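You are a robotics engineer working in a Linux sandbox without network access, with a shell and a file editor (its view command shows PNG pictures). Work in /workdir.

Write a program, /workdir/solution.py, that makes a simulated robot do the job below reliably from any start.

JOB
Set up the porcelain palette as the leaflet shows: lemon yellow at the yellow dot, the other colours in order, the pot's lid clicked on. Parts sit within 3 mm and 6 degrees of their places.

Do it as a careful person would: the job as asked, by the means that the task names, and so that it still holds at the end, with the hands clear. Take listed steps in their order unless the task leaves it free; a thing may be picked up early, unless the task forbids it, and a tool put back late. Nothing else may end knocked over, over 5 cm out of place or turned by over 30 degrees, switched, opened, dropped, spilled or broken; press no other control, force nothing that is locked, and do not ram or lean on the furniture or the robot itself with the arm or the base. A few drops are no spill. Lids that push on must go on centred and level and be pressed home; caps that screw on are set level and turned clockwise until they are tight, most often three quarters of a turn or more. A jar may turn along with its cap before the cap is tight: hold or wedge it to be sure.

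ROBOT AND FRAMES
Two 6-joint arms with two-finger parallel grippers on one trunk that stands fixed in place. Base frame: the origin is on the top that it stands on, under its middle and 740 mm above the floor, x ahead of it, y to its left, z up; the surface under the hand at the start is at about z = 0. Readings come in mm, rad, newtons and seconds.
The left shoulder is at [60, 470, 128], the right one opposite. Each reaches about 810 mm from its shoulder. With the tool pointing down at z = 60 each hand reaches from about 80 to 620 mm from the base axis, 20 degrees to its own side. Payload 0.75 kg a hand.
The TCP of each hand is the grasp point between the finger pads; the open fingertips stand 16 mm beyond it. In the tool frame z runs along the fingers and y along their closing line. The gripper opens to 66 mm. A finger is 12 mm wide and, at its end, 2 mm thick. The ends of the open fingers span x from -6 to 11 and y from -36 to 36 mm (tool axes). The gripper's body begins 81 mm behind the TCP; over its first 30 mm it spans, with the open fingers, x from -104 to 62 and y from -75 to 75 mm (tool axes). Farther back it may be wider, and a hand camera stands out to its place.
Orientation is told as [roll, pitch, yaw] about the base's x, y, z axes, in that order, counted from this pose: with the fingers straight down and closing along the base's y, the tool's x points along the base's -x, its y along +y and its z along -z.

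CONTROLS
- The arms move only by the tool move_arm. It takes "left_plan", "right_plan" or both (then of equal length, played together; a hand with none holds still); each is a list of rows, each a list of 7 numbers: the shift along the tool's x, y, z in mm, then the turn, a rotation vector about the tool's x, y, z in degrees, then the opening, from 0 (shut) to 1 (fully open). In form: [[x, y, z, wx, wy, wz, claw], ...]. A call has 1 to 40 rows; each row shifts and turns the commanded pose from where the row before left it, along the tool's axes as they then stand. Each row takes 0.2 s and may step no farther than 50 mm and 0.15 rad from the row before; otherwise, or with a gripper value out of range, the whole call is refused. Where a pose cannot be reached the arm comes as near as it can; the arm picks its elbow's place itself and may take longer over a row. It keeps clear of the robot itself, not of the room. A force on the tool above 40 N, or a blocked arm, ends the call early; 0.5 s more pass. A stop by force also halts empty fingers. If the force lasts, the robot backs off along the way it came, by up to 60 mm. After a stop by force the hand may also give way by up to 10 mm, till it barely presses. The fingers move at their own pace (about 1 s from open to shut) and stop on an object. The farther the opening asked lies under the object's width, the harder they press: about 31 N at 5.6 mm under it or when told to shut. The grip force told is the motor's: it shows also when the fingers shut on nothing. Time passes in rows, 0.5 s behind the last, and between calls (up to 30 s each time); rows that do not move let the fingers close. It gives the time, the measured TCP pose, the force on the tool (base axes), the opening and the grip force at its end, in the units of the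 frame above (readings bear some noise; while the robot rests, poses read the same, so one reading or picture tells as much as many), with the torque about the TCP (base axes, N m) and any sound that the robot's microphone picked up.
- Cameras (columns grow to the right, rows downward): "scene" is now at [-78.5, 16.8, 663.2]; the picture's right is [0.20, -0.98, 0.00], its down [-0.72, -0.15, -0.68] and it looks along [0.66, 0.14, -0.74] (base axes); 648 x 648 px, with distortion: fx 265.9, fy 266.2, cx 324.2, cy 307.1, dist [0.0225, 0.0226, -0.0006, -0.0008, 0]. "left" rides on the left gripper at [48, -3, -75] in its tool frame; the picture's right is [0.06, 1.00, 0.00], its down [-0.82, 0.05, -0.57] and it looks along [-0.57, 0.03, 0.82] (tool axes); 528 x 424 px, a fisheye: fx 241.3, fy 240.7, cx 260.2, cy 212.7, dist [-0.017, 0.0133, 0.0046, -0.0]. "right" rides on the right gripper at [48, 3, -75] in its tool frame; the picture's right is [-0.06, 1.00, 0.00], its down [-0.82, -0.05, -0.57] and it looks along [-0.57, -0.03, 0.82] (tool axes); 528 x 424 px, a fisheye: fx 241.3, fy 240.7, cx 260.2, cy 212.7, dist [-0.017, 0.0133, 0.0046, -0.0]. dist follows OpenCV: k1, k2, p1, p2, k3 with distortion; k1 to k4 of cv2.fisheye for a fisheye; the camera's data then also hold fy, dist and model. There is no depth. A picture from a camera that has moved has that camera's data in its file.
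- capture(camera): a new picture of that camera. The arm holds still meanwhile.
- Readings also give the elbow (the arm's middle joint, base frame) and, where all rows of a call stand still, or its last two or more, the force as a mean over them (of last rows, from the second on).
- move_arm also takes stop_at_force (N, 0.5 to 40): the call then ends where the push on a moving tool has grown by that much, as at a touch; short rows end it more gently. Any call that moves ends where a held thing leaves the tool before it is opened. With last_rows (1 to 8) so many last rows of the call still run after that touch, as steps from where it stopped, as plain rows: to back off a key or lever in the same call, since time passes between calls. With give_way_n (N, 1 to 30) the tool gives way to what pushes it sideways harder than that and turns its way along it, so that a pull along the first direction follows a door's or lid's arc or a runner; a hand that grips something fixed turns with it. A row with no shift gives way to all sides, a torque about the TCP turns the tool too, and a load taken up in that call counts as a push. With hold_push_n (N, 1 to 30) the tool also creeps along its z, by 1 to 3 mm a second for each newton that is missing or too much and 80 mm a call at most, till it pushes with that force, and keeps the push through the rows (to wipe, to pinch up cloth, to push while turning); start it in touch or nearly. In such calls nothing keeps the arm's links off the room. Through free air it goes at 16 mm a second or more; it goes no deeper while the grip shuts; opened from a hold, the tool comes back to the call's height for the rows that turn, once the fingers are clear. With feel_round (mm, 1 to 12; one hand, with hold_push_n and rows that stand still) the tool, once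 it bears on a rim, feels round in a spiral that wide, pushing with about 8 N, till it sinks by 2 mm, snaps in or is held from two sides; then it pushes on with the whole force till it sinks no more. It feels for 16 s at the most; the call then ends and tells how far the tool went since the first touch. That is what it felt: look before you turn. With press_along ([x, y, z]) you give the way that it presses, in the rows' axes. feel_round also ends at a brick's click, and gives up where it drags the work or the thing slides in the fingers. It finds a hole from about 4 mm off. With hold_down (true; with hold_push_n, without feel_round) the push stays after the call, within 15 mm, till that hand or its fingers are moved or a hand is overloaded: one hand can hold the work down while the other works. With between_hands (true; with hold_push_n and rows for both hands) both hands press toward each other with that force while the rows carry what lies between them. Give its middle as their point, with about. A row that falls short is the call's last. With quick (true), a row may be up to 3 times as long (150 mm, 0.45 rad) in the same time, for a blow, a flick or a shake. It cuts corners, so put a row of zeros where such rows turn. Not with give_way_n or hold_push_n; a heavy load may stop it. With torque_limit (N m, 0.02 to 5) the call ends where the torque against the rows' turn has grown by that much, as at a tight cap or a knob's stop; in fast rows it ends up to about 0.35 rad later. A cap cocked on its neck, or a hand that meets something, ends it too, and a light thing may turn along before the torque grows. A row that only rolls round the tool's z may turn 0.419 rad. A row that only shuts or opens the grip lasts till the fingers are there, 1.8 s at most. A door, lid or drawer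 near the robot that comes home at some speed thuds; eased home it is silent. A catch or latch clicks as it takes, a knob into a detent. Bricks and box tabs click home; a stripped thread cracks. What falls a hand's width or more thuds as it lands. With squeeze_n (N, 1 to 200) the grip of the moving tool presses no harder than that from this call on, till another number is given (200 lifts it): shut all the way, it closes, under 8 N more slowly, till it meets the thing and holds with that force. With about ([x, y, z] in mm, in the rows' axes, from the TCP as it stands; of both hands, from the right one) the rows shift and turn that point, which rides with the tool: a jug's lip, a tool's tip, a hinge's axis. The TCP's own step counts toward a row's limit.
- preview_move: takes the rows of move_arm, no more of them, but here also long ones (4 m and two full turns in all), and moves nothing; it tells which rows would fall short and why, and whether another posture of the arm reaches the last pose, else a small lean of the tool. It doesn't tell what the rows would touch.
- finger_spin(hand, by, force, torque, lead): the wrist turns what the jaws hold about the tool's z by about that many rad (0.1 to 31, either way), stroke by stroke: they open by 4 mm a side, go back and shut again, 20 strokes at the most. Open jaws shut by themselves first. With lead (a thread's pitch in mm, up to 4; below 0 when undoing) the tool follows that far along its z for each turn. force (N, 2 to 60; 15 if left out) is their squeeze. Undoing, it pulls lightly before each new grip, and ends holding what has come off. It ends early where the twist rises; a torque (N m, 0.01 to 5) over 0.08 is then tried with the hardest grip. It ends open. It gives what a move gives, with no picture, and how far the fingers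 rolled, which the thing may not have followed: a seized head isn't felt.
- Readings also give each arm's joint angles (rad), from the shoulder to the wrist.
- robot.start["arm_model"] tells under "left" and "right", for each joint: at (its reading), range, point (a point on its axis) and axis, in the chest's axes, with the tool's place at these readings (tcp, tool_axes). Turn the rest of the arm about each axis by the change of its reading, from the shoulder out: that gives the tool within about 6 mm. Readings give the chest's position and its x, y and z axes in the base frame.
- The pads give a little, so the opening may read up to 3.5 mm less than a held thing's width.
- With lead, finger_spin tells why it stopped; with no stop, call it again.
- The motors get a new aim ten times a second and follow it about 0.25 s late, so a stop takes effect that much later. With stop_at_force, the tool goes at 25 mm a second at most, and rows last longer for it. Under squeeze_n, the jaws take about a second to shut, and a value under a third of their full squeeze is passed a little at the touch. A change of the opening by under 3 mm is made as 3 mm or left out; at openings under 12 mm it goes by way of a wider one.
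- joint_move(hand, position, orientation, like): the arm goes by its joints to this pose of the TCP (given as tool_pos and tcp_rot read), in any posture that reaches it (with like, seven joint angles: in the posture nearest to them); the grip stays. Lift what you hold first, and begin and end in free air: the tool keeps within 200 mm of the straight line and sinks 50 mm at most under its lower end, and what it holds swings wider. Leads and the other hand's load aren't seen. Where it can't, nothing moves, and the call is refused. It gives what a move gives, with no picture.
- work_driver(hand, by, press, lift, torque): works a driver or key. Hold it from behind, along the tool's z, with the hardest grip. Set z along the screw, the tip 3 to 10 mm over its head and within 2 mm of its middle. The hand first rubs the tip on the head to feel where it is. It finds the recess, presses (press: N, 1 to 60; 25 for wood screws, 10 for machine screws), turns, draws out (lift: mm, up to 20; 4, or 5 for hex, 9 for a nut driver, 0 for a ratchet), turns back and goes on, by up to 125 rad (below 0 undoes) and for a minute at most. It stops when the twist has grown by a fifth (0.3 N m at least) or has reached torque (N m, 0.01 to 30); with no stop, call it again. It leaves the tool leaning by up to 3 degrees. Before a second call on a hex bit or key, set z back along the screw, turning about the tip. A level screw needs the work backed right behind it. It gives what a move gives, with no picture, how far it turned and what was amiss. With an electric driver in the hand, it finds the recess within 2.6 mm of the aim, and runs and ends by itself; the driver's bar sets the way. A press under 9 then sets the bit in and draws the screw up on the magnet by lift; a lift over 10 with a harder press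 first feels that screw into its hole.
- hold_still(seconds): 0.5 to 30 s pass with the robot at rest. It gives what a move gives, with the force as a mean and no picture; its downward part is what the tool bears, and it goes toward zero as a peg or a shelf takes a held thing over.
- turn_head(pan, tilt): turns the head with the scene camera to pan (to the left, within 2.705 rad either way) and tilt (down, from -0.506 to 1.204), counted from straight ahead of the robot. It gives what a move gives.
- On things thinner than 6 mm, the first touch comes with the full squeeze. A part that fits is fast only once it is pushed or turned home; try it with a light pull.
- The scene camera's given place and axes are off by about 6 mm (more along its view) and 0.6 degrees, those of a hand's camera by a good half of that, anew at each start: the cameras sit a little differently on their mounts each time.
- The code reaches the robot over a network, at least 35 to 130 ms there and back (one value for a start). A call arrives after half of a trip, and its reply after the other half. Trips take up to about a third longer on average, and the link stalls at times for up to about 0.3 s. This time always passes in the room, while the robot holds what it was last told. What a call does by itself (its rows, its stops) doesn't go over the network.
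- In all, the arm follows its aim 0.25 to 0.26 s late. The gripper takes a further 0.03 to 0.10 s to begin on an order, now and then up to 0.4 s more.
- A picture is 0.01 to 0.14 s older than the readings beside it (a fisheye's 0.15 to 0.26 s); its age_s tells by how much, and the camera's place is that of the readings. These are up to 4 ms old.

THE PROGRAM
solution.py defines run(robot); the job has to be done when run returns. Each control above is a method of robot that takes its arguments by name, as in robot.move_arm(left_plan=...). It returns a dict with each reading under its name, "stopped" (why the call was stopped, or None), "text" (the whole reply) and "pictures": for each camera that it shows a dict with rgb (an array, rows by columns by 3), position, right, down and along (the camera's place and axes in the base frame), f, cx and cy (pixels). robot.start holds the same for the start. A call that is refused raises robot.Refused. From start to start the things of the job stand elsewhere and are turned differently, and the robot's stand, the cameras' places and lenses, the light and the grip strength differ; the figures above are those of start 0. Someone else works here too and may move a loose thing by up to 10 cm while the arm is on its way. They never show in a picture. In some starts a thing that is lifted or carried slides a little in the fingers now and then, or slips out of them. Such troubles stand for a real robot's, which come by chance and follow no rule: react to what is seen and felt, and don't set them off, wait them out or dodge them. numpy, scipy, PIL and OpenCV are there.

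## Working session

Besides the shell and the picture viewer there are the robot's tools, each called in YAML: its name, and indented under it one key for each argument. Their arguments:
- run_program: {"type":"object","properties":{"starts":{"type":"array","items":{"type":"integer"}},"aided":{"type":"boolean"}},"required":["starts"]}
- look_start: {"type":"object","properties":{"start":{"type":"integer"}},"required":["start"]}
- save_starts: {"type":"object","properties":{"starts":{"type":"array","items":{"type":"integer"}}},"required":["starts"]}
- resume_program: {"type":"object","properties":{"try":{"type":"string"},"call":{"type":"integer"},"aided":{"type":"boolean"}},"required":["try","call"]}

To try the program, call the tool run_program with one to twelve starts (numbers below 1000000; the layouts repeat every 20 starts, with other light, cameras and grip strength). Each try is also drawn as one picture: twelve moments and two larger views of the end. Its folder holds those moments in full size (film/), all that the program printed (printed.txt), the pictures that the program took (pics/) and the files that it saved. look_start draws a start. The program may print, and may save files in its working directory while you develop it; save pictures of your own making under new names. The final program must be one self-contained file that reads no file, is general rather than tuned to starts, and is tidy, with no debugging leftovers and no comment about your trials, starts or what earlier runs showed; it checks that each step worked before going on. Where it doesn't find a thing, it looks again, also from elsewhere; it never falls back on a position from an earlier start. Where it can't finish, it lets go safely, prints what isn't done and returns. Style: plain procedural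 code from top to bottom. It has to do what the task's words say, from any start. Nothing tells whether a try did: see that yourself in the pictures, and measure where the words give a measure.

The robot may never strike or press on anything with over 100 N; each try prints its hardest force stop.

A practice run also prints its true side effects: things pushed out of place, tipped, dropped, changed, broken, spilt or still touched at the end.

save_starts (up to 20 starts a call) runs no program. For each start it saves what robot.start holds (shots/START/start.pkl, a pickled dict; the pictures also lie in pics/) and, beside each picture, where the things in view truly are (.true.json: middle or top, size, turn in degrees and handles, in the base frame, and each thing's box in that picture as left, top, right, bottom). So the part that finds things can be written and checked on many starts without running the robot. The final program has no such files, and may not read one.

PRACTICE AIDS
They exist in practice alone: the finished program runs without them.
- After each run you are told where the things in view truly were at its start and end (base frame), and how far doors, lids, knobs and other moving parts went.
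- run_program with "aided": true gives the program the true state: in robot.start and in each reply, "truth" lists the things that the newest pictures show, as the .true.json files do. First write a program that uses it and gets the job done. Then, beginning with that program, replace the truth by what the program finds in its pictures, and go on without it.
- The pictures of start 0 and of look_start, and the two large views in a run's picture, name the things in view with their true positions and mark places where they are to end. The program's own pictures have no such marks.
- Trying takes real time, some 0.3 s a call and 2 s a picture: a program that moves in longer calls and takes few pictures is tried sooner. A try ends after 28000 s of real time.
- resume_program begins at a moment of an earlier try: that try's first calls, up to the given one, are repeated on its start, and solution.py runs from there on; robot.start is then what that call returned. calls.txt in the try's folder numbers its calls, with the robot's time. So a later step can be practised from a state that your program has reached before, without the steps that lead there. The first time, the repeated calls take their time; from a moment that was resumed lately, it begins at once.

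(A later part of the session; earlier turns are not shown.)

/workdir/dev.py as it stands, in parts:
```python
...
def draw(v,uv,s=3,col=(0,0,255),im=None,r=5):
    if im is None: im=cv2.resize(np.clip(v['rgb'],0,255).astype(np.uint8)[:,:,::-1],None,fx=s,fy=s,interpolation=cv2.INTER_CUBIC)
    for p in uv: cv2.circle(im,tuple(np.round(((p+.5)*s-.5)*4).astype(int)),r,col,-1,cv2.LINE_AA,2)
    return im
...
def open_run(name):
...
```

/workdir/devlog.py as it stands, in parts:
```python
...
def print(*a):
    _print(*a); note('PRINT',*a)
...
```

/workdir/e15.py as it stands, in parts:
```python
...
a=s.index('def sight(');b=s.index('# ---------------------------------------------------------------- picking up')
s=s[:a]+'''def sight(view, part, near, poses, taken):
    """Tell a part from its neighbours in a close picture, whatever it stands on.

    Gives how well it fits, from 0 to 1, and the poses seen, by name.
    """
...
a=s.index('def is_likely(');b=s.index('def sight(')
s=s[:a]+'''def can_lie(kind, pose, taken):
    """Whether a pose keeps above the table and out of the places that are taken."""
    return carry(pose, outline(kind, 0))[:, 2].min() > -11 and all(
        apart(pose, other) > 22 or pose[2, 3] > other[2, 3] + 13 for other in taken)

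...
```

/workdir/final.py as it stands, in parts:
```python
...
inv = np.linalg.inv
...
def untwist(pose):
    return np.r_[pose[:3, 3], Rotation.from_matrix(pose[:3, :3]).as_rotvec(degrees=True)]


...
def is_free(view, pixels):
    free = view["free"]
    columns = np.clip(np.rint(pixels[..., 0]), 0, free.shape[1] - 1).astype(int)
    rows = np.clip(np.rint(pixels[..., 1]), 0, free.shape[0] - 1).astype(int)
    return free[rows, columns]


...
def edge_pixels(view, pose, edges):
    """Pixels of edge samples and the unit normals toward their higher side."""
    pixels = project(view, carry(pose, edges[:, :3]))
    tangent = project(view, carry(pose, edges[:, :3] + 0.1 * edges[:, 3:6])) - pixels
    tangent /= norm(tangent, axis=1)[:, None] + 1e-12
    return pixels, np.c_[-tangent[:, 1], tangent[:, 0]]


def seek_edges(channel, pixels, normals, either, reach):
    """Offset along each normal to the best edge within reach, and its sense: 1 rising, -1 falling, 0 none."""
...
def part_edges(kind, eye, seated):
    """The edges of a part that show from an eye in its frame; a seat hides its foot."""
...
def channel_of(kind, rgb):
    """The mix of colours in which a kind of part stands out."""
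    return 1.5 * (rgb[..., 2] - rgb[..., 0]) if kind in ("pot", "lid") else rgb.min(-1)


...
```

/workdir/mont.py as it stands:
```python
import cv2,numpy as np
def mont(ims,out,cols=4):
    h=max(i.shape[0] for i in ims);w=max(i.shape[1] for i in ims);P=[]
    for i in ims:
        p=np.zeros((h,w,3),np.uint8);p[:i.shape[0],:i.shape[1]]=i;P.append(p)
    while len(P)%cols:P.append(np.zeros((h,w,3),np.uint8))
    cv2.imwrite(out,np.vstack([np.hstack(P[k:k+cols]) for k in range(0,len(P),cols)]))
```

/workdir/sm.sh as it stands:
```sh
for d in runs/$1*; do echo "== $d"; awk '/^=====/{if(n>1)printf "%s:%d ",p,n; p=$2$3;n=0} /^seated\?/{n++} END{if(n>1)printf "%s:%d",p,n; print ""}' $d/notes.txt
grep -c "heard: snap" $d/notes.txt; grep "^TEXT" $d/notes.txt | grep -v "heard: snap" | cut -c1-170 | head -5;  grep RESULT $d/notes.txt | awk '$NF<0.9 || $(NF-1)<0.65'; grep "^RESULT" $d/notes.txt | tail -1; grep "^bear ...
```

```bash
cd /workdir && sh sm.sh 037; awk '/===== sap/{f=1;print;next} /=====/{f=0} f' runs/037_start50/notes.txt | cut -c1-170 | grep  "^off\|^seated\|^plan\|^PRINT\|RESULT\|^height\|^held\|^depth\|^palette" | awk '/^height/{printf "%s ",$2;next}{print}' | head -120
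```

```text
== runs/037_start17
violet:7 pot:3 
1
TEXT 323 move_arm stopped in row 3 (right hand): the force on the tool passed its limit at 40 N (the readings are from after the stop); the commanded pose is now the meas
RESULT lemon yellow [-0.3  0.2 -0.4 -0.   0.1 -0.1] 58 0.59 1.09
RESULT burnt sienna [-0.4  0.2  0.2  0.8  1.9  0.1] 100 0.89 0.89
RESULT pot [ 1.3 -1.4  3.8 -5.  -3.1  0. ] 58 0.91 0.55
RESULT lid [-0.6 -0.4  0.1  0.  -0.   0. ] 30 0.58 1.00
RESULT lid [ 0.  -0.4 -0.4  0.  -0.   0. ] 51 0.98 1.00
bear 17 0.00 [-1.3 -1.9 -1.8] [0.54, 0.58, 12.56]
== runs/037_start26
lid:2
1
RESULT lid [ 0.3  0.5 -0.2  0.  -0.   0. ] 51 0.98 1.02
bear 17 0.00 [-1.   0.7 -0.2] [4.01, -5.84, 19.68]
== runs/037_start50
sapgreen:7 
1
RESULT lid [-0.6 -1.8 -1.5  0.4  0.5  0. ] 42 0.81 0.98
bear 11 0.00 [ 0.  -0.1  0.1] [-1.42, 2.59, 9.19]
plan left 2.96 True (180, 0) [365.9  28.9] -151.76
plan left 1.76 True (180, 0) [365.9  28.9] -151.76
depth [ 1.2 -0.1  1.2  0.9 -1.8 -0.4] 64 66 
held [-1.7 -0.5  1.1 -0.1 -0.8 -0.8] [18, 64] 0.76 49.40
held [ 0.1 -0.5 -0.2  0.4 -0.8 -0.1] [33, 46] 0.39 49.40
palette [ 0.5 -0.2  0.   2.4 -2.8 -4.1] 329 0.78
held [ 0.3 -0.4  0.1  0.4 -0.8 -0.3] [48, 63] 0.57 49.40
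palette [-0.8 -1.1  0.9 -0.1  0.1 -0.4] 260 0.82
off [-1.7 -1.2 -3.1 -0.1 -0.   0.3]
held [ 0.3 -0.3  0.1  0.6 -0.6 -0.2] [62, 72] 0.74 49.40
palette [-0.7 -1.   0.   0.1 -0.  -0.1] 225 0.87
off [-1.3 -1.4 -2.  -0.3 -0.  -0.1]
held [ 0.3 -0.4  0.3  0.5 -0.5 -0.1] [58, 66] 0.69 49.40
palette [-0.   0.1  0.3 -0.1 -0.   0. ] 218 0.84
off [ 0.5  0.2 -1.5  0.1  0.  -0. ]
4.10 5.00 5.00 4.10 4.10 4.10 4.70 4.40 held [ 0.6 -0.2  1.9  2.3  1.3 -0.5] [16, 68] 0.83 49.20 SLID [ 0.6 -0.2  1.9  2.3  1.3 -0.5]
palette [-0.4 -0.  -0.1  0.  -0.1 -0.1] 216 0.85
seated? [-0.  -1.7  6.4  2.7  1.4 -0.2]
depth [ 1.3  0.   1.3  1.1 -2.1 -0.5] 72 72 
held [ 0.3  0.3  0.1  1.2 -0.6 -0.3] [67, 72] 0.88 49.20
held [ 0.4 -0.   0.5  0.4 -0.8 -0.3] [73, 73] 0.89 49.20
palette [ 0.6  0.2  0.2 -0.1  0.2  0.3] 235 0.88
off [ 0.6 -0.3 -1.1 -0.1  0.2 -0.6]
6.83 6.73 6.53 6.23 6.23 6.23 6.13 6.23 held [ 0.3  0.2  1.   0.8 -0.1 -0.2] [52, 67] 0.63 49.00
palette [-0.1 -0.2  0.   0.   0.   0. ] 234 0.88
seated? [ 0.9 -1.4  6.3  0.1  0.  -0.2]
depth [ 1.3 -0.   1.3  0.8 -2.1 -0.3] 72 73 
held [ 0.4  0.2  1.   0.5 -0.3  0.1] [56, 72] 0.88 49.00
held [ 0.3  0.   0.3  0.5 -0.6 -0.3] [76, 75] 0.93 49.00
palette [ 0.8 -0.4  0.1 -0.  -0.1  0.1] 228 0.87
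off [ 0.2 -1.9 -1.5 -0.3 -0.1 -0.5]
held [ 0.3  0.   0.3  0.5 -0.7 -0.3] [76, 75] 0.93 49.00
palette [ 1.  -1.3 -0.1  0.   0.   0.3] 226 0.86
off [ 0.1 -1.9 -1.4 -0.2 -0.1 -0.4]
held [ 0.2  0.1  0.4  0.7 -0.5 -0.3] [69, 75] 0.84 49.00
palette [ 1.8 -1.5 -0.   0.1  0.1  0.3] 234 0.87
off [ 1.3 -3.6 -1.6 -0.3  0.  -0.4]
7.30 7.20 7.20 7.20 7.10 7.10 6.90 7.00 held [ 0.2  0.2  0.5  1.  -0.5 -0.4] [74, 75] 0.90 49.00
palette [ 0.4 -0.2 -0.1 -0.1 -0.1  0.1] 226 0.86
seated? [ 0.4 -0.4  7.1 -0.3 -0.  -0.5]
depth [-0.6  0.1 -0.6  0.   0.8  0. ] 76 76 
held [ 0.2  0.2  0.5  0.9 -0.5 -0.4] [75, 76] 0.93 49.00
held [ 0.4  0.   0.4  0.3 -0.7 -0.2] [74, 74] 0.90 49.00
palette [0.1 0.1 0.2 0.  0.1 0. ] 229 0.85
off [ 0.1  0.1 -0.5  0.   0.  -0.2]
7.77 7.77 7.57 7.47 7.57 7.57 7.17 7.27 held [ 0.3  0.1  0.6  0.6 -0.6 -0.1] [73, 77] 0.89 49.00
palette [ 0.  -0.  -0.   0.  -0.1  0. ] 221 0.84
seated? [ 0.2 -1.   7.3  0.1 -0.  -0.2]
depth [-0.6  0.1 -0.6 -0.1  0.8  0.1] 76 76 
held [ 0.3  0.1  0.6  0.4 -0.6  0. ] [70, 76] 0.93 49.20
held [ 0.4 -0.   0.4  0.2 -0.8 -0.1] [77, 76] 0.94 49.20
palette [ 0.3 -0.2  0.2 -0.1  0.1  0.1] 215 0.84
off [ 1.1 -0.4 -0.6 -0.1 -0.  -0.5]
held [ 0.4 -0.   0.4  0.2 -0.7 -0.1] [77, 76] 0.94 49.20
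palette [-0.  -0.  -0.2  0.1 -0.1 -0. ] 210 0.80
off [ 1.  -0.4  1.  -0.2 -0.1  0. ]
held [ 0.3  0.   0.4  0.4 -0.7 -0.2] [77, 76] 0.94 49.20
palette [ 0.3 -0.2  0.   0.   0.1 -0. ] 207 0.81
off [ 0.8 -0.4  0.  -0.1  0.  -0.5]
7.64 7.64 7.54 7.44 7.54 7.54 7.44 7.44 held [ 0.3  0.1  0.5  0.5 -0.6 -0.3] [80, 77] 0.98 49.20
palette [ 2.4 -1.2 -0.2  0.  -0.1  0.7] 201 0.80
seated? [-1.1 -0.3  7.7  0.4 -0.1 -0.9]
depth [-0.6  0.  -0.6 -0.2  0.8  0.1] 78 78 
held [ 0.3  0.1  0.5  0.4 -0.6 -0.2] [80, 78] 0.97 49.20
held [ 0.3  0.1  0.3  0.4 -0.8  0. ] [75, 77] 0.93 49.20
palette [ 0.1 -0.3  0.3 -0.1  0.1  0.1] 206 0.79
off [-1.6 -0.7 -1.  -0.2  0.  -0. ]
held [ 0.3  0.1  0.4  0.4 -0.7  0. ] [75, 77] 0.94 49.20
palette [ 0.2 -0.2 -0.   0.1 -0.   0. ] 211 0.81
off [-1.4 -0.7 -1.2 -0.1 -0.  -0.1]
held [ 0.1  0.1  0.4  0.5 -0.4  0. ] [62, 72] 0.77 49.20
palette [ 0.3 -0.4 -0.  -0.  -0.1 -0. ] 213 0.81
off [-0.  -0.7 -1.2 -0.1  0.1 -0.2]
7.90 7.90 7.80 7.60 7.70 7.70 7.70 7.60 held [ 0.1  0.1  0.5  0.3 -0.5 -0. ] [59, 64] 0.73 49.20
palette [ 3.3 -2.6 -0.1  0.  -0.1  0.8] 210 0.81
seated? [ 1.6 -0.3  7.7  0.2 -0.1 -1.1]
depth [-0.6  0.  -0.6 -0.2  0.8  0. ] 74 76 
held [ 0.3  0.2  0.5  0.5 -0.9 -0.1] [71, 74] 0.93 49.20
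PRINT sap green: does not go in
plan left 2.53 True (180, -10) [376.1  19.8] -149.44
plan left 1.43 True (180, -10) [376.1  19.8] -149.44
depth [-0.8  0.1 -0.7 -0.1  0.8  0.1] 64 64 
held [-1.5 -0.1  1.3  0.   0.1 -0.7] [12, 64] 0.78 49.20
held [ 0.1 -0.4 -0.1  0.3 -0.7 -0. ] [38, 43] 0.46 49.20
palette [-0.4 -1.4  1.9  2.4 -2.7 -4.1] 276 0.75
held [ 0.4 -0.4  0.2  0.5 -0.8  0.1] [46, 49] 0.56 49.20
palette [-0.1 -0.9  1.4  0.  -0.1 -0.2] 236 0.76
off [ 0.6 -0.2 -2.2  0.2 -0.1  0.2]
held [-0.1 -0.3 -0.3  0.1 -0.1  0. ] [59, 62] 0.72 49.00
palette [-1.  -1.  -0.1 -0.1 -0.  -0.1] 179 0.76
off [-0.8 -0.4 -1.8 -0.2  0.   0.3]
4.37 3.07 0.37 held [-0.  -0.2 -0.3  0.3 -0.6 -0. ] [60, 63] 0.73 49.00
palette [-0.4 -0.2  0.4 -0.2 -0.2 -0. ] 170 0.81
seated? [ 1.  -0.6  0.  -0.2 -0.1  0.1]
palette [ 0.9  0.7 -0.2  0.1  0.4  0.3] 267 0.77
RESULT sap green [ 0.6 -0.8 -0.5  0.7 -0.5  0.1] 87 0.78 0.99
```

```bash
cd /workdir && awk '/===== sap/{f=1;print;next} /=====/{f=0} f' runs/037_start50/notes.txt | grep "^#view" | tr '\n' ' '; sed -n 90,110p dev.py; sed -n 60,169p p2_models.py
```

```text
#view 95 call 385 #view 96 call 389 #view 97 call 393 #view 98 call 397 #view 99 call 399 #view 100 call 401 #view 101 call 406 #view 102 call 409 #view 103 call 418 #view 104 call 420 #view 105 call 424 #view 106 call 433 #view 107 call 435 #view 108 call 440 #view 109 call 445 #view 110 call 450 #view 111 call 459 #view 112 call 461 #view 113 call 463 #view 114 call 472 #view 115 call 474 #view 116 call 479 #view 117 call 484 #view 118 call 489 #view 119 call 498 #view 120 call 500 #view 121 call 505 #view 122 call 510 #view 123 call 515 #view 124 call 524 #view 125 call 526 #view 126 call 539 #view 127 call 543 #view 128 call 547 #view 129 call 551 #view 130 call 553 #view 131 call 555 #view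 132 call 560 #view 133 call 564 #view 134 call 568     T=inv(v['pose'])@pose;uv,n=edge_pixels(v,T,edges);fr=is_free(v,uv)
    im=draw(v,uv[fr],s,(0,255,0),r=4)
    c=np.clip(uv.mean(0).astype(int),half,(v['rgb'].shape[1]-half,v['rgb'].shape[0]-half))
    im=np.ascontiguousarray(im[(c[1]-half)*s:(c[1]+half)*s,(c[0]-half)*s:(c[0]+half)*s]);cv2.putText(im,label,(5,20),0,.6,(0,255,0),2);return im

def showpal(items,out='v/a.png',s=1.5,cols=3):
    ims=[]
    for r,i in items:
        v=view_at(dict(run=r,id=i));L=_RUNS[r][0];l=[l for l in L if l[0]=='palette' and l[1]==i][-1]
        placed=[p for p in list_parts() if p['name'] in l[2]];T=inv(v['pose'])@l[4][0];E=palette_edges(placed,inv(T)[:3,3])
        uv,n=edge_pixels(v,T,E);d,ok=seek_edges(v['rgb'].min(2),uv,n,E[:,6],2);ok=(ok!=0)&(abs(d)<.9);fr=is_free(v,uv)
        im=draw(v,uv[ok&fr],s,(0,255,0),r=5);im=draw(v,uv[~ok&fr],s,(0,0,255),im,r=5);cv2.putText(im,f'{r} {i}',(5,20),0,.6,(0,255,0),2);ims.append(im)
    mont(ims,out,cols)
    edges = []
    for apothem, outward in ((46.3, -1), (49.6, 1), (100.4, -1), (103.6, 1)):
        corners = unit(15 + 30 * np.arange(12)).T * apothem / np.cos(np.radians(15))
        edges.append(loop_edge(corners, RIB_TOP, outward, 4.5, 5))
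    for angle in range(15, 360, 30):
        spoke = np.vstack([line_edge([56, -1.6, RIB_TOP], [98, -1.6, RIB_TOP], 9),
                           line_edge([98, 1.6, RIB_TOP], [56, 1.6, RIB_TOP], 9)])
        edges.append(move_edges(flat(0, 0, 0, angle), spoke))
    edges += [ring_edge((0, 0), 25.4, RIB_TOP, 32, -1), ring_edge((0, 0), 28.6, RIB_TOP, 32, 1)]
    for x in (-CORNER, CORNER):
        for y in (-CORNER, CORNER):
            edges += [ring_edge((x, y), 22.4, RIB_TOP, 28, -1), ring_edge((x, y), 25.4, RIB_TOP, 28, 1)]
    return np.vstack(edges)


def move_edges(pose, edges):
    return np.c_[carry(pose, edges[:, :3]), edges[:, 3:6] @ pose[:3, :3].T, edges[:, 6]]


RIBS = rib_outline()
PLATE = loop_edge(HALF_PLATE * np.array([(1, -1), (1, 1), (-1, 1), (-1, -1)]), FLOOR, -1, 8, 25)
WELL_RIM = loop_edge(well_corners(0.1), 20, -1, 3.5, 3)
WELL_INSIDE = loop_edge(well_corners(2.1), 20, 1, 3.5, 3)
WELL_PAINT = loop_edge(well_corners(2.1), 16.7, 1, 3.5, 3)


def part_edges(kind, eye, seated):
    """The edges of a part that show from an eye in its frame; a seat hides its foot."""
    if kind == "well":
        rim = WELL_RIM[facing(WELL_RIM, eye, 0.5 * eye[2])]
        return np.vstack([rim, WELL_INSIDE, WELL_PAINT[~facing(WELL_PAINT, eye)]])
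    radius, height = RADIUS[kind], HEIGHT[kind]
    top = ring_edge((0, 0), radius, height, 48, -1)
    near = ~facing(top, eye)
    edges = [top[~near], ring_edge((0, 0), radius - 0.6, 0, 48, -1)[near & (kind == "lid" or not seated)]]
    if norm(eye[:2]) > radius + 10:
        for side in (-1, 1):
            x, y = radius * unit(np.degrees(np.arctan2(eye[1], eye[0]) + side * np.arccos(radius / norm(eye[:2]))))
            edges.append(line_edge(*[(x, y, height), (x, y, 3)][::side], int(height / 5), 2))
    inside = ring_edge((0, 0), radius - (2.2 if kind == "cup" else 2.5), height, 48, 1)
    if kind == "cup":
        return np.vstack([either_way(np.vstack(edges)), inside])
    return np.vstack(edges + [inside[near & (kind == "pot")]])


def palette_edges(placed, eye):
    """The edges of the palette and of the wells in it that show well from an eye in its frame."""
    ribs = RIBS.copy()
    ribs[facing(ribs, eye), 2] = FLOOR
    paints = []
    for part in placed:
        ribs = ribs[outside(part["kind"], carry(inv(part["seat"]), ribs[:, :3])) > 2.2]
        if part["kind"] == "well":
            near = facing(WELL_INSIDE, carry(inv(part["seat"]), eye))
            paints.append(move_edges(part["seat"], np.vstack([WELL_INSIDE[near], WELL_PAINT[~near]])))
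    edges = np.vstack([ribs, PLATE[facing(PLATE, eye)], *paints])
    rays = (eye - edges[:, :3]) / np.maximum(eye[2] - edges[:, 2:3], 1.0)
    shown = norm(rays[:, :2], axis=1) < 2.0
    for part in placed:
        for z in np.arange(part["seat"][2, 3] + HEIGHT[part["kind"]], RIB_TOP, -7.0):
            rise = z - edges[:, 2:3]
            crossing = carry(inv(part["seat"]), edges[:, :3] + rays * rise)
            shown &= (outside(part["kind"], crossing) > 1.5) | (rise[:, 0] < 4)
    return edges[shown]


def channel_of(kind, rgb):
    """The mix of colours in which a kind of part stands out."""
    return 1.5 * (rgb[..., 2] - rgb[..., 0]) if kind in ("pot", "lid") else rgb.min(-1)


def finger_outline(opening, side):
    """One finger's silhouette in the tool's frame: from its knuckle over its tip, along its pad and over the palm."""
    points = np.array([(21, 90, -25), (18.9, 10.6, -25), (8.1, 1, 16.3), (8.1, 0, 16.3), (-1.7, 0, 16.3),
                       (-14, 0, -57), (-16, 0, -66), (-19, -40, -66), (-19, -40, -100), (21, 90, -100)])
    return (points + (0, opening / 2 + 0.7, 0)) * (1, side, 1)


def finger_edges(opening):
    """Edge samples on the outlines of both fingers, in the tool's frame."""
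    edges = []
    for side in (-1, 1):
        points = finger_outline(opening, side)
        for first, count, trim in ((1, 14, 4), (3, 4, 2.5), (4, 16, 5)):
            edges.append(line_edge(*points[first:first + 2][::side], count, trim))
    return np.vstack(edges)


def without(view, polygon, margin):
    """A view in which a polygon of pixels and a margin round it are no longer free."""
    polygon = np.rint(np.clip(polygon, -2000, 2000)).astype(np.int32)
    cover = np.zeros(view["free"].shape, np.uint8)
    cv2.fillPoly(cover, [polygon], 1)
    cv2.polylines(cover, [polygon], True, 1, 2 * margin + 1)
    return dict(view, free=view["free"] & (cover == 0))


def without_fingers(view, mount, opening):
    for side in (-1, 1):
        corners = carry(inv(mount), finger_outline(opening, side))
        dense = np.linspace(corners, np.roll(corners, -1, 0), 8, endpoint=False, axis=1).reshape(-1, 3)
        view = without(view, project(view, dense), 4)
    return view


def without_part(view, kind, pose):
    corners = np.vstack([outline(kind, 0), outline(kind, HEIGHT[kind])])
    return without(view, cv2.convexHull(np.float32(project(view, carry(inv(view["pose"]) @ pose, corners)))), 6)
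```

```bash
cd /workdir && cat > t78.py <<'E'
from dev import *
L,view=open_run('037_start50');ims=[]
first=None
for i in (98,102,103,106,111,119,124,133):
    v=view(i);ls=[l for l in L if l[0]=='part' and l[1]==i]
    guess=ls[0][3];held=inv(v['read'])@guess
    if first is None: first=inv(v['read'])@ls[1][4][0]
    print(i,'held rel first',untwist(inv(first)@held),'read',v['read'][:3,3],v['width'])
    for p,lab in ((v['read']@first,'first'),(ls[1][4][0],'fit')):
        T=inv(v['pose'])@p;E=part_edges('well',inv(T)[:3,3],False);uv,n=edge_pixels(v,T,E)
        d,ok=seek_edges(channel_of('well',v['rgb']),uv,n,E[:,6],2);ok=ok!=0;ok&=abs(d)<.9;fr=is_free(v,uv)
        s=4;im=draw(v,uv[ok&fr],s,(0,255,0),r=5);im=draw(v,uv[~ok&fr],s,(0,0,255),im,r=5)
        c=np.array([262,205]);half=(75,55)
        im=np.ascontiguousarray(im[(c[1]-half[1])*s:(c[1]+half[1])*s,(c[0]-half[0])*s:(c[0]+half[0])*s]);cv2.putText(im,f'{i} {lab}',(5,20),0,.7,(0,0,255),2)
        if i in (98,103,124,102): ims.append(im)
mont(ims,'v/a.png',2)
E
python t78.py
```

```text
98 held rel first [ 1.67  0.54 -1.1   0.12  0.82  0.85] read [246.4 406.1  53.3] 49.4
102 held rel first [ 0. -0.  0.  0. -0.  0.] read [366.8  24.   39.6] 49.4
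103 held rel first [-0.  0.  0. -0. -0. -0.] read [366.8  26.3  36.3] 49.2
106 held rel first [ 0.86  0.04  2.04  3.55  0.73 -0.84] read [367.6  24.8  36.1] 49.0
111 held rel first [ 1.3   0.16  3.03  4.07  0.46 -0.8 ] read [372.6  20.2  35.9] 49.0
119 held rel first [ 1.87  0.29  4.14  5.35 -0.6  -1.19] read [377.3  19.   35.5] 49.2
124 held rel first [ 2.21  0.3   4.65  5.76 -1.24 -1.46] read [378.6  14.1  35.1] 49.2
133 held rel first [ 1.79  0.4  -0.95  0.25 -9.07  0.14] read [374.3  13.3  35.3] 49.0
```

View /workdir/v/a.png

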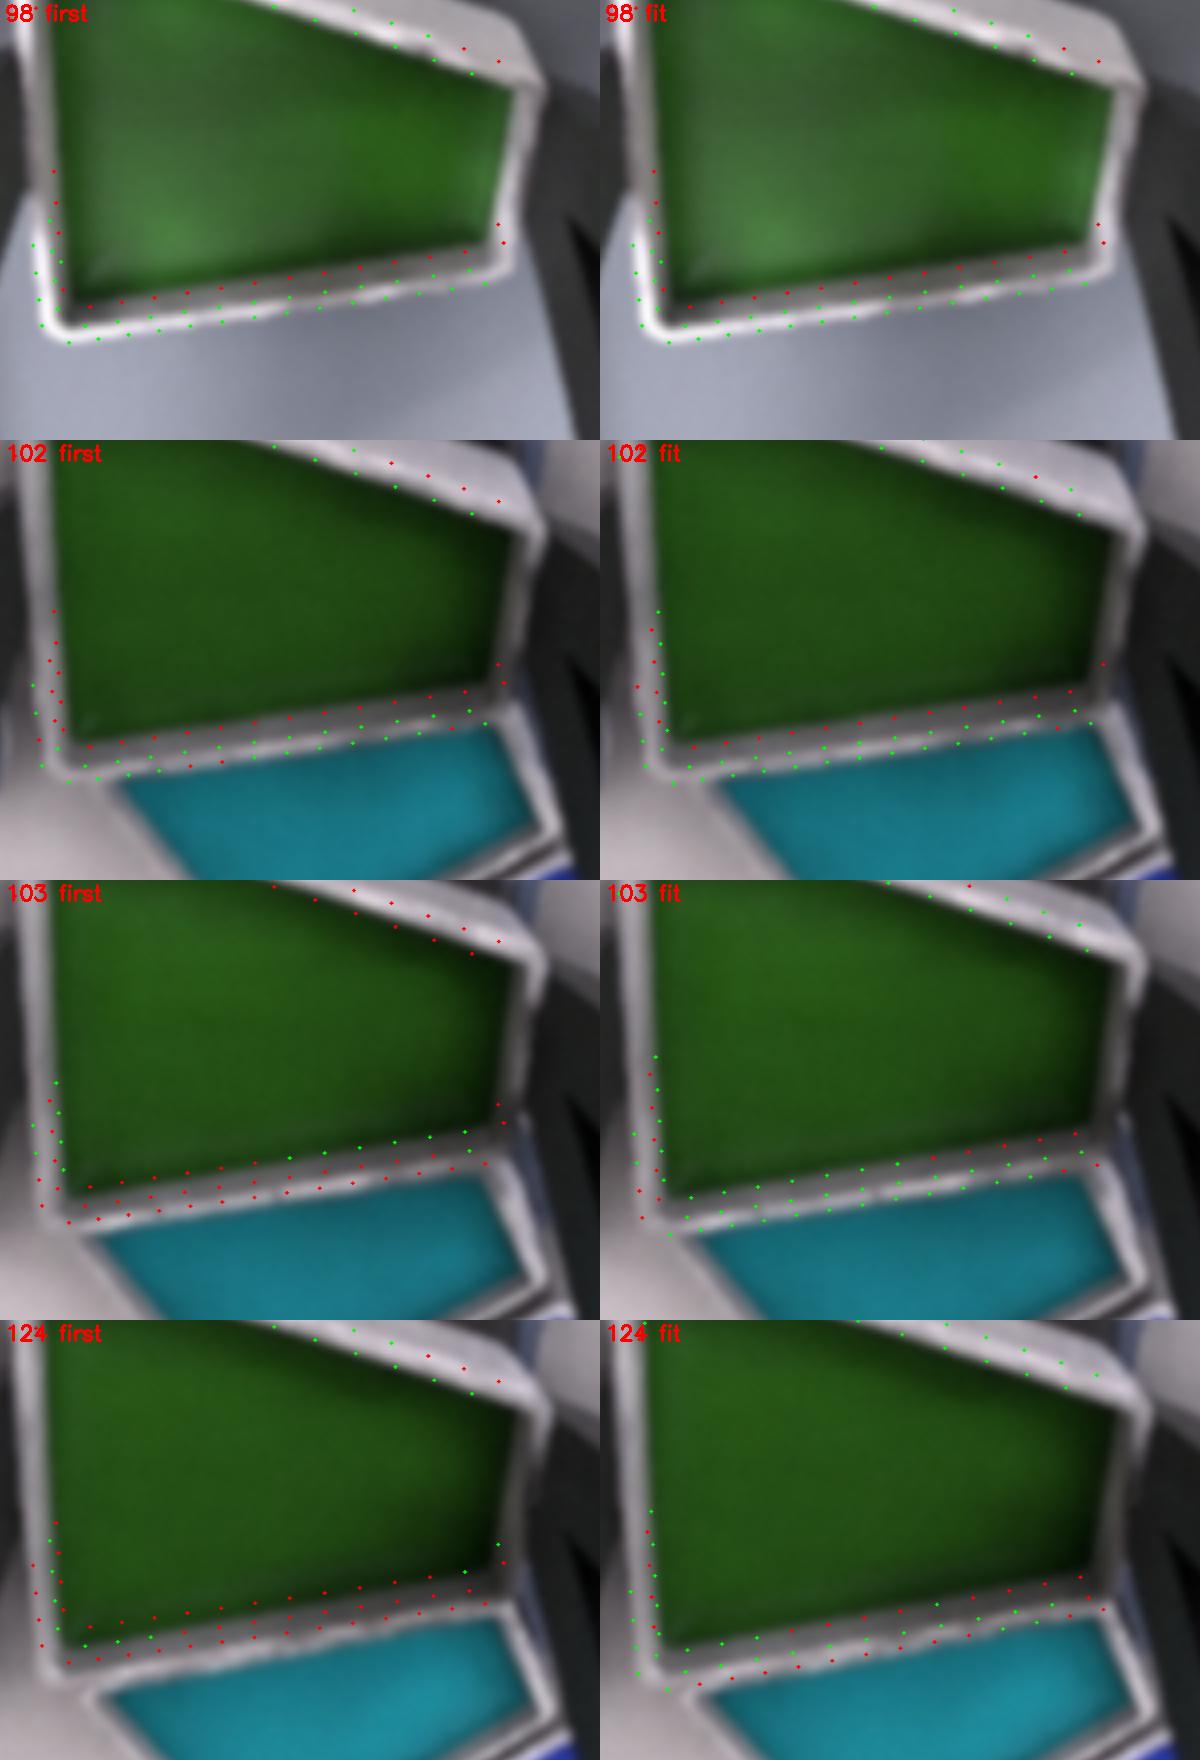

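```bash
cd /workdir && awk '/===== violet/{f=1;print;next} /=====/{f=0} f' runs/037_start17/notes.txt | cut -c1-150 | grep -v "^#\|^colour\|^found\|^first\|^height" | awk '/^settle/{sub(/\] \[.*/,"]");printf "%s ",$0;next}{print}' | head -150
```

```text
===== violet
survey [ 300.1 -142. ] 4.45 13 13 1.28
plan right 1.38 True (180, -10) [361.9 -99.5] -55.55
plan right 0.39 True (180, -10) [361.9 -99.5] -55.55
settle [-0.1  0.2 -0.5] second [ 253.  -356.     4.8] [-2.7  3.3] -82.73 97 0.87 30.00
settle [-0.3 -0.1 -0.2] gripped 49.20 33.10
depth [ 0. -0.  0.  0. -0.  0.] 78 78 
held [-1.  -0.6  1.6  0.5 -0.9 -0.2] [20, 78] 0.93 49.20
settle [-0.2  0.3 -2.4] held [ 0.1 -0.2  0.1  0.8 -0.6 -0.7] [54, 50] 0.65 49.20
palette [ 0.5  0.8  2.8 -2.1 -2.3  1.2] 255 0.79
settle [ 0.9 -0.1  1.9] held [ 0.1 -0.1  0.1  0.6 -0.5 -0.7] [53, 56] 0.64 49.20
palette [-0.   0.5  0.5  0.  -0.1  0. ] 242 0.77
off [ 1.2  0.7  1.4  0.1 -0.  -0.1]
settle [-1.1 -0.1 -0.4] settle [-0.7 -0.8 -0.8] settle [0.5 0.3 0.2] held [ 0.   0.   0.1  0.2 -0.  -0.2] [69, 68] 0.83 49.20
palette [-1.2  0.7 -0.1 -0.1  0.1  0.1] 185 0.78
off [ 1.3  1.3  0.4  0.2 -0.  -0.2]
settle [-1.5  0.5 -0.6] settle [0.1 1.  2. ] settle [ 0.1 -0.7 -1.8] settle [ 0.1 -1.3 -2.1] held [ 0.3 -0.   0.3  0.3 -0.3 -0.4] [72, 72] 0.87 49.20
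palette [-0.2  0.3  0.  -0.   0.   0.1] 179 0.77
off [ 1.4 -0.8 -2.2 -0.1 -0.1 -0.2]
settle [0.4 1.1 2.9] settle [-1.  -0.5 -1.2] settle [ 1.9 -0.8 -0. ] settle [-1.   0.2  0.1] held [ 0.2  0.1  0.3  0.4 -0.2 -0.4] [68, 69] 0.82 49.20
palette [ 0.3 -0.3  0.2  0.1 -0.  -0. ] 186 0.74
off [-1.3 -0.9 -0.1 -0.3  0.   0.3]
bear 4 0 [-1.4  0.1  1.6] [2.4, 2.46, 3.15]
bear 4 1.50 [-0.  -1.4 -1.2] [7.26, 8.03, 5.24]
bear 7 0 [-0.2 -0.4  1.4] [2.94, 2.97, 7.52]
bear 7 0 [-0.1 -0.1  1.4] [-1.56, -1.47, 4.99]
bear 4 2 [ 0.  -0.7  1.3] [-0.05, -0.15, 2.35]
bear 7 0 [0.  0.  1.5] [1.85, 3.06, 5.27]
held [ 0.5  0.1  0.9  1.1  0.5 -0.5] [47, 74] 0.91 49.20 SLID [ 0.5  0.1  0.9  1.1  0.5 -0.5]
palette [-0.6  0.2 -0.4 -0.1 -0.1  0.1] 160 0.77
seated? [ 3.1 -1.1  3.8  1.2  0.5 -0.9]
depth [ 1.8 -0.3  1.5  0.6 -1.7 -0.3] 70 70 
held [ 0.1 -0.1  0.2  0.3 -0.2 -0.2] [68, 70] 0.86 49.20
settle [-1.4  0.3  0.5] settle [-1.   0.5  0.7] settle [0.2 0.7 0.8] settle [ 0.1 -0.4 -1.6] held [ 0.3  0.1  0.4  0.4  0.1 -0.3] [67, 69] 0.83 49.20
palette [ 0.5  0.1  0.3 -0.   0.1 -0.1] 181 0.77
off [ 0.  -0.6 -1.9  0.   0.1 -0.2]
bear 4 0 [-0.6 -1.2  2.1] [-4.96, -5.77, 3.09]
bear 4 1.50 [ 0.3 -1.7  1.5] [-9.12, -9.84, 3.06]
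bear 4 2.50 [ 0.5 -1.6  1.1] [-0.17, -0.88, 6.93]
bear 4 3.50 [ 0.5 -1.3  1. ] [-3.17, -3.66, 5.16]
bear 7 0 [-0.3 -0.6  1.4] [-6.34, -6.81, 4.64]
bear 7 0 [ 0.1 -0.1  1.5] [3.04, 4.18, 8.57]
bear 4 2 [0.  0.2 1.4] [5.85, 5.92, 8.31]
bear 7 0 [-0.1 -0.1  1.4] [-0.62, -0.15, 6.68]
held [ 0.5 -0.1  1.4  0.8  1.6 -0.5] [28, 60] 0.75 49.20 SLID [ 0.5 -0.1  1.4  0.8  1.6 -0.5]
palette [-0.1  0.2 -0.1  0.1 -0.1  0. ] 173 0.78
seated? [ 2.6 -1.   6.3  0.9  1.6 -0.4]
depth [ 0.  0. -0. -0. -0.  0.] 71 71 
held [ 0.   0.2 -0.1  0.6 -0.2 -0.2] [69, 71] 0.89 49.20
settle [1.1 0.2 3.2] settle [0.7 0.1 3. ] settle [1.2 0.3 2.9] settle [0.9 0.4 2.2] held [-0.1  0.1 -0.5  0.4 -1.1 -0.2] [40, 68] 0.85 49.00 SLID [-0.1  0.1 -0.5  0.4 -1.1 -0.2]
palette [ 0.7 -0.   0.1  0.1  0.  -0.1] 190 0.73
off [-0.1  0.6  1.6  0.7 -1.3 -0.1]
bear 4 0 [-0.1  1.2  5.4] [-4.25, -4.29, 5.94]
bear 4 1.50 [2.6 0.3 4.9] [-3.66, -4.73, 5.6]
bear 4 2.50 [ 4.  -0.4  4.6] [1.53, 0.83, 5.88]
bear 4 3.50 [4.2 1.6 4.6] [3.42, 3.35, 4.68]
bear 7 0 [-0.4 -0.5  1.7] [-3.0, -3.06, 7.22]
bear 7 0 [ 0.2 -0.3  1.5] [0.12, -0.25, 6.83]
bear 4 2 [ 1.7 -1.3  1.4] [5.28, 5.11, 4.69]
bear 7 0 [-0.1 -0.6  1.5] [-3.96, -4.41, 4.54]
held [-0.6  0.5 -1.1 -0.1 -2.3  0.2] [25, 65] 0.80 49.00 SLID [-0.6  0.5 -1.1 -0.1 -2.3  0.2]
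palette [-0.4 -0.3 -0.6 -0.1 -0.1 -0.1] 177 0.75
seated? [ 4.   6.9  8.1  0.2 -2.4  0.5]
depth [-1.7  0.3 -1.4 -0.3  1.5  0.2] 59 60 
held [ 0.6 -0.2  0.4  0.  -0.7  0. ] [63, 59] 0.87 49.00
settle [ 0.6 -2.7 -3.3] settle [0.2 1.6 2.6] settle [-0.9 -0.8 -2. ] settle [ 0.6  0.9 -0.1] held [ 0.6 -0.   0.7  0.1 -0.2 -0.3] [57, 60] 0.84 49.00
palette [-0.1 -0.3  0.1 -0.2 -0.   0.1] 179 0.76
off [-0.5  1.4 -0.1  0.5  0.2 -0.1]
settle [-0.7  1.2 -0.7] settle [0.3 1.1 1.4] settle [ 0.1 -0.1  0.1] held [ 0.6 -0.   0.7  0.  -0.2 -0.3] [55, 59] 0.81 49.00
palette [-0.1 -0.1 -0.1  0.   0.1  0.1] 184 0.76
off [ 0.1  0.   0.2  0.  -0.1 -0. ]
bear 4 0 [-0.1 -0.7  2.7] [-1.36, -1.97, 3.35]
bear 4 1.50 [ 0.8 -0.3  2. ] [2.89, 2.72, 2.37]
bear 4 2.50 [ 1.5 -1.6 -0.1] [6.74, 6.25, 3.24]
bear 4 3.50 [ 1.9 -1.3  0.8] [5.63, 5.07, 2.55]
bear 7 0 [-0.3 -0.1  1.2] [5.58, 6.63, 7.05]
bear 7 0 [0.  0.  1.5] [-3.57, -3.51, 2.13]
bear 4 2 [-0.2 -0.1  1.5] [0.28, 0.7, 1.97]
bear 7 0 [-0.3  0.   1.3] [2.43, 2.92, 5.88]
held [ 0.6  0.   0.8 -0.  -0.   0.2] [47, 63] 0.69 49.00
palette [-0.7  0.3 -0.1 -0.  -0.  -0. ] 169 0.82
seated? [ 2.5 -0.9  3.4  0.2  0.2 -0.2]
depth [-1.4  0.2 -1.1 -0.5  1.4  0.3] 59 67 
held [ 0.4 -0.   0.8 -0.2  0.2  0.1] [38, 59] 0.88 49.00
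settle [2.1 0.4 4.3] settle [-0.4 -1.9 -0.9] settle [0.6 0.1 0.3] held [ 0.1 -0.   0.1  0.6 -0.  -0.5] [56, 55] 0.82 49.00
palette [ 0.7  0.   0.3  0.1 -0.  -0. ] 178 0.74
off [-0.1  0.1 -0.   0.2 -0.  -0. ]
bear 4 0 [-0.6 -0.4  2.5] [-3.25, -4.9, 6.65]
bear 4 1.50 [-0.6 -0.5  1.8] [3.31, 2.29, 7.95]
bear 4 2.50 [-0.7 -0.6  1.8] [3.21, 2.22, 6.82]
bear 4 3.50 [ 0.1 -0.9  1.2] [4.02, 3.64, 8.24]
bear 7 0 [-0.1 -0.2  1.6] [3.92, 2.6, 10.36]
bear 7 0 [ 0.  -0.2  1.4] [-3.62, -4.48, 6.91]
bear 4 2 [0.1 0.2 1.5] [-4.06, -4.82, 4.13]
bear 7 0 [ 0.  -0.2  1.3] [5.79, 4.04, 12.76]
held [ 0.6 -0.1  1.9  1.   2.6 -1. ] [13, 70] 0.88 49.20 SLID [ 0.6 -0.1  1.9  1.   2.6 -1. ]
palette [-0.3  0.4 -0.  -0.1  0.   0.1] 174 0.78
seated? [ 0.8 -0.6  7.1  0.9  2.8 -1.3]
depth [-1.2  0.1 -1.  -0.5  1.3  0.3] 67 70 
held [ 0.1  0.   0.1  0.2 -0.1 -0.1] [66, 67] 0.84 49.20
settle [-1.  -0.1  0.2] settle [-0.7  0.1  0.2] settle [-0.8  0.2  0. ] settle [-0.8  0.3 -0.1] held [ 0.   0.1  0.2  0.2  0.1 -0.2] [67, 66] 0.84 49.20
palette [ 0.5 -0.2  0.4  0.2 -0.1 -0.1] 187 0.79
off [-1.2 -0.8 -0.4 -0.1 -0.  -0. ]
settle [-1.2  0.6  0.1] settle [-1.2  0.4 -0.6] settle [-1.1  0.4 -0.2] settle [-0.8  0.5  1.1] held [ 0.   0.   0.2  0.3  0.2 -0.3] [64, 65] 0.80 49.20
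palette [ 0.   0.2 -0.1 -0.   0.1 -0.1] 193 0.79
off [-0.7 -0.6  1.2 -0.1 -0.1  0.2]
bear 4 0 [-1.4  0.2  3.6] [-9.11, -9.7, 7.93]
bear 4 1.50 [-1.3  0.3  3.5] [-5.67, -5.72, 9.21]
bear 4 2.50 [-1.3  0.6  3.5] [-2.57, -1.86, 9.31]
bear 4 3.50 [-1.3  0.7  3.4] [-4.71, -4.36, 7.63]
bear 7 0 [0.  0.  1.5] [-8.9, -9.42, 9.04]
bear 7 0 [0.  0.  1.5] [-5.37, -5.26, 6.44]
bear 4 2 [ 0.3 -0.5  1.5] [-9.97, -10.54, 3.19]
bear 7 0 [-0.1  0.1  1.4] [-2.33, -1.84, 10.82]
held [ 0.3  0.   0.9  0.2  1.  -0.2] [34, 67] 0.85 49.20 SLID [ 0.3  0.   0.9  0.2  1.  -0.2]
palette [ 0.3  0.4  0.2 -0.  -0.1  0.1] 181 0.80
seated? [ 1.5 -0.9  8.1  0.5  1.3 -0.4]
depth [-1.4  0.1 -1.2 -0.5  1.4  0.1] 67 70 
held [ 0.   0.1  0.   0.1  0.  -0.1] [66, 67] 0.85 49.20
PRINT violet: does not go in
settle [ 2.8 -0.3 -1. ] TEXT 323 move_arm stopped in row 3 (right hand): the force on the tool passed its limit at 40 N (the readings are from after the stop); the commanded 
PRINT violet: stopped in row 3 (right hand): the force on the tool passed its limit at 40 N (the readings are from after the stop); the commanded pose
survey [ 300.5 -141.2] 4.62 13 13 1.16
plan right 1.44 True (180, 0) [362.2 -98.6] -55.38
plan right 0.44 True (180, 0) [362.2 -98.6] -55.38
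settle [ 0.1 -0.1 -0.4] second [ 263.6 -349.     5.7] [-3.5  3.2] -81.08 99 0.88 27.61
settle [-1.6 -0.3 -0.2] settle [0.7 0.7 0.8] gripped 49.20 32.70
depth [-0.  0.  0. -0.  0. -0.] 75 75 
held [-1.  -0.5  1.3 -0.  -1.  -0.5] [25, 75] 0.91 49.20
settle [ 0.3 -0.3 -0.3] held [ 0.3 -0.   0.4  0.5 -0.6 -0.2] [52, 53] 0.63 49.20
palette [ 1.2  0.9  1.7 -1.9 -2.7  1.1] 275 0.81
settle [0.6 0.5 1.5] held [ 0.2  0.   0.3  0.7 -0.5 -0.2] [60, 64] 0.73 49.20
palette [-0.2  1.1  0.6  0.2  0.   0. ] 257 0.82
off [ 0.9  0.6  0.9  0.3 -0.1 -0.2]
settle [-0.1 -0.   0.6] held [ 0.2  0.1  0.1  0.7 -0.4 -0.3] [73, 72] 0.89 49.20
palette [-1.   0.4 -0.2  0.   0.   0.2] 216 0.84
off [ 0.8  0.6  0.7 -0.1 -0.   0. ]
settle [ 0.4 -0.7 -2. ] settle [-0.7  0.3 -2. ] settle [ 0.  -1.3  1.9] settle [-0.4  1.4  1.3] held [ 0.2  0.1  0.3  0.7 -0.4 -0.3] [69, 72] 0.84 49.20
palette [-0.1  0.   0.2 -0.   0.  -0.1] 216 0.80
off [-1.3  0.6  1.2 -0.1  0.   0.4]
settle [1.5 0.7 1.1] settle [-0.6  0.1 -1.8] settle [-1.7 -1.3 -3. ] settle [-1.  -0.6 -2.3] held [ 0.3 -0.1  0.8  0.5 -0.1 -0.3] [54, 66] 0.66 49.20
palette [-0.1  0.1 -0.   0.   0.   0.1] 210 0.83
off [-0.1 -1.1 -2.2  0.1 -0.1  0.1]
bear 4 0 [ 0.3 -0.5  1.6] [2.12, 3.04, 1.3]
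bear 4 1.50 [ 0.1 -1.  -1.7] [3.26, 4.06, -0.77]
bear 7 0 [0.1 0.1 1.3] [-3.5, -3.09, 1.42]
bear 7 0 [0.2 0.2 1.4] [4.96, 7.18, 7.93]
bear 4 2 [-0.4 -0.2  1. ] [-2.58, -2.66, -0.91]
bear 7 0 [-0.1 -0.3  1.3] [-2.98, -3.31, 0.75]
held [ 0.1  0.1 -0.4 -0.1 -1.2  0.1] [52, 74] 0.89 49.20 SLID [ 0.1  0.1 -0.4 -0.1 -1.2  0.1]
```

```bash
cd /workdir && awk '/===== violet/{f=1;print;next} /=====/{f=0} f' runs/037_start17/notes.txt | grep "^#view\|^seated" | cut -c1-50 | tr '\n' ' '; cat picmont.py; ls runs/037_start17/pics | grep png | awk -F_ '$1>215 && $1<330' | tr '\n' ' '
```

```text
#view 51 call 190 #view 52 call 194 #view 53 call 198 #view 54 call 202 #view 55 call 204 #view 56 call 206 #view 57 call 210 #view 58 call 215 #view 59 call 220 #view 60 call 227 seated? [ 3.1 -1.1  3.8  1.2  0.5 -0.9] #view 61 call 229 #view 62 call 234 #view 63 call 243 seated? [ 2.6 -1.   6.3  0.9  1.6 -0.4] #view 64 call 245 #view 65 call 250 #view 66 call 259 seated? [ 4.   6.9  8.1  0.2 -2.4  0.5] #view 67 call 261 #view 68 call 266 #view 69 call 270 #view 70 call 279 seated? [ 2.5 -0.9  3.4  0.2  0.2 -0.2] #view 71 call 281 #view 72 call 285 #view 73 call 294 seated? [ 0.8 -0.6  7.1  0.9  2.8 -1.3] #view 74 call 296 #view 75 call 301 #view 76 call 306 #view 77 call 315 seated? [ 1.5 -0.9  8.1  0.5  1.3 -0.4] #view 78 call 317 #view 79 call 330 #view 80 call 334 #view 81 call 338 #view 82 call 343 #view 83 call 345 #view 84 call 347 #view 85 call 349 #view 86 call 354 #view 87 call 359 #view 88 call 366 seated? [ 1.4 -0.5  1.3 -0.2 -1.3  0.3] #view 89 call 370 import sys,cv2,numpy as np,glob
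d=sys.argv[1]; out=sys.argv[2]; ns=sys.argv[3:]
ims=[]
for n in ns:
    f=glob.glob(f'{d}/pics/{int(n):03d}_*.png')[0]; im=cv2.imread(f)
    im=cv2.resize(im,(528,424)) if im.shape[0]!=424 else im
    cv2.putText(im,str(n),(5,20),0,0.7,(0,255,255),2); ims.append(im)
while len(ims)%3: ims.append(np.zeros_like(ims[0]))
cv2.imwrite(out,np.vstack([np.hstack(ims[i:i+3]) for i in range(0,len(ims),3)]))
218_right.png 222_scene.png 226_right.png 230_right.png 235_right.png 237_right.png 239_right.png 243_right.png 249_right.png 255_right.png 263_right.png 265_right.png 270_right.png 280_right.png 282_right.png 288_right.png 298_right.png 300_right.png 306_right.png 310_right.png 320_right.png 322_right.png 326_right.png 
```

```bash
cd /workdir && python picmont.py runs/037_start17 v/a.png 255 263 280 288 298 320 && python - <<'E'
import cv2
im=cv2.imread('/workdir/v/a.png');cv2.imwrite('/workdir/v/a.png',cv2.resize(im,None,fx=1.25,fy=1.25,interpolation=cv2.INTER_CUBIC))
E
```

```text
(no output)
```

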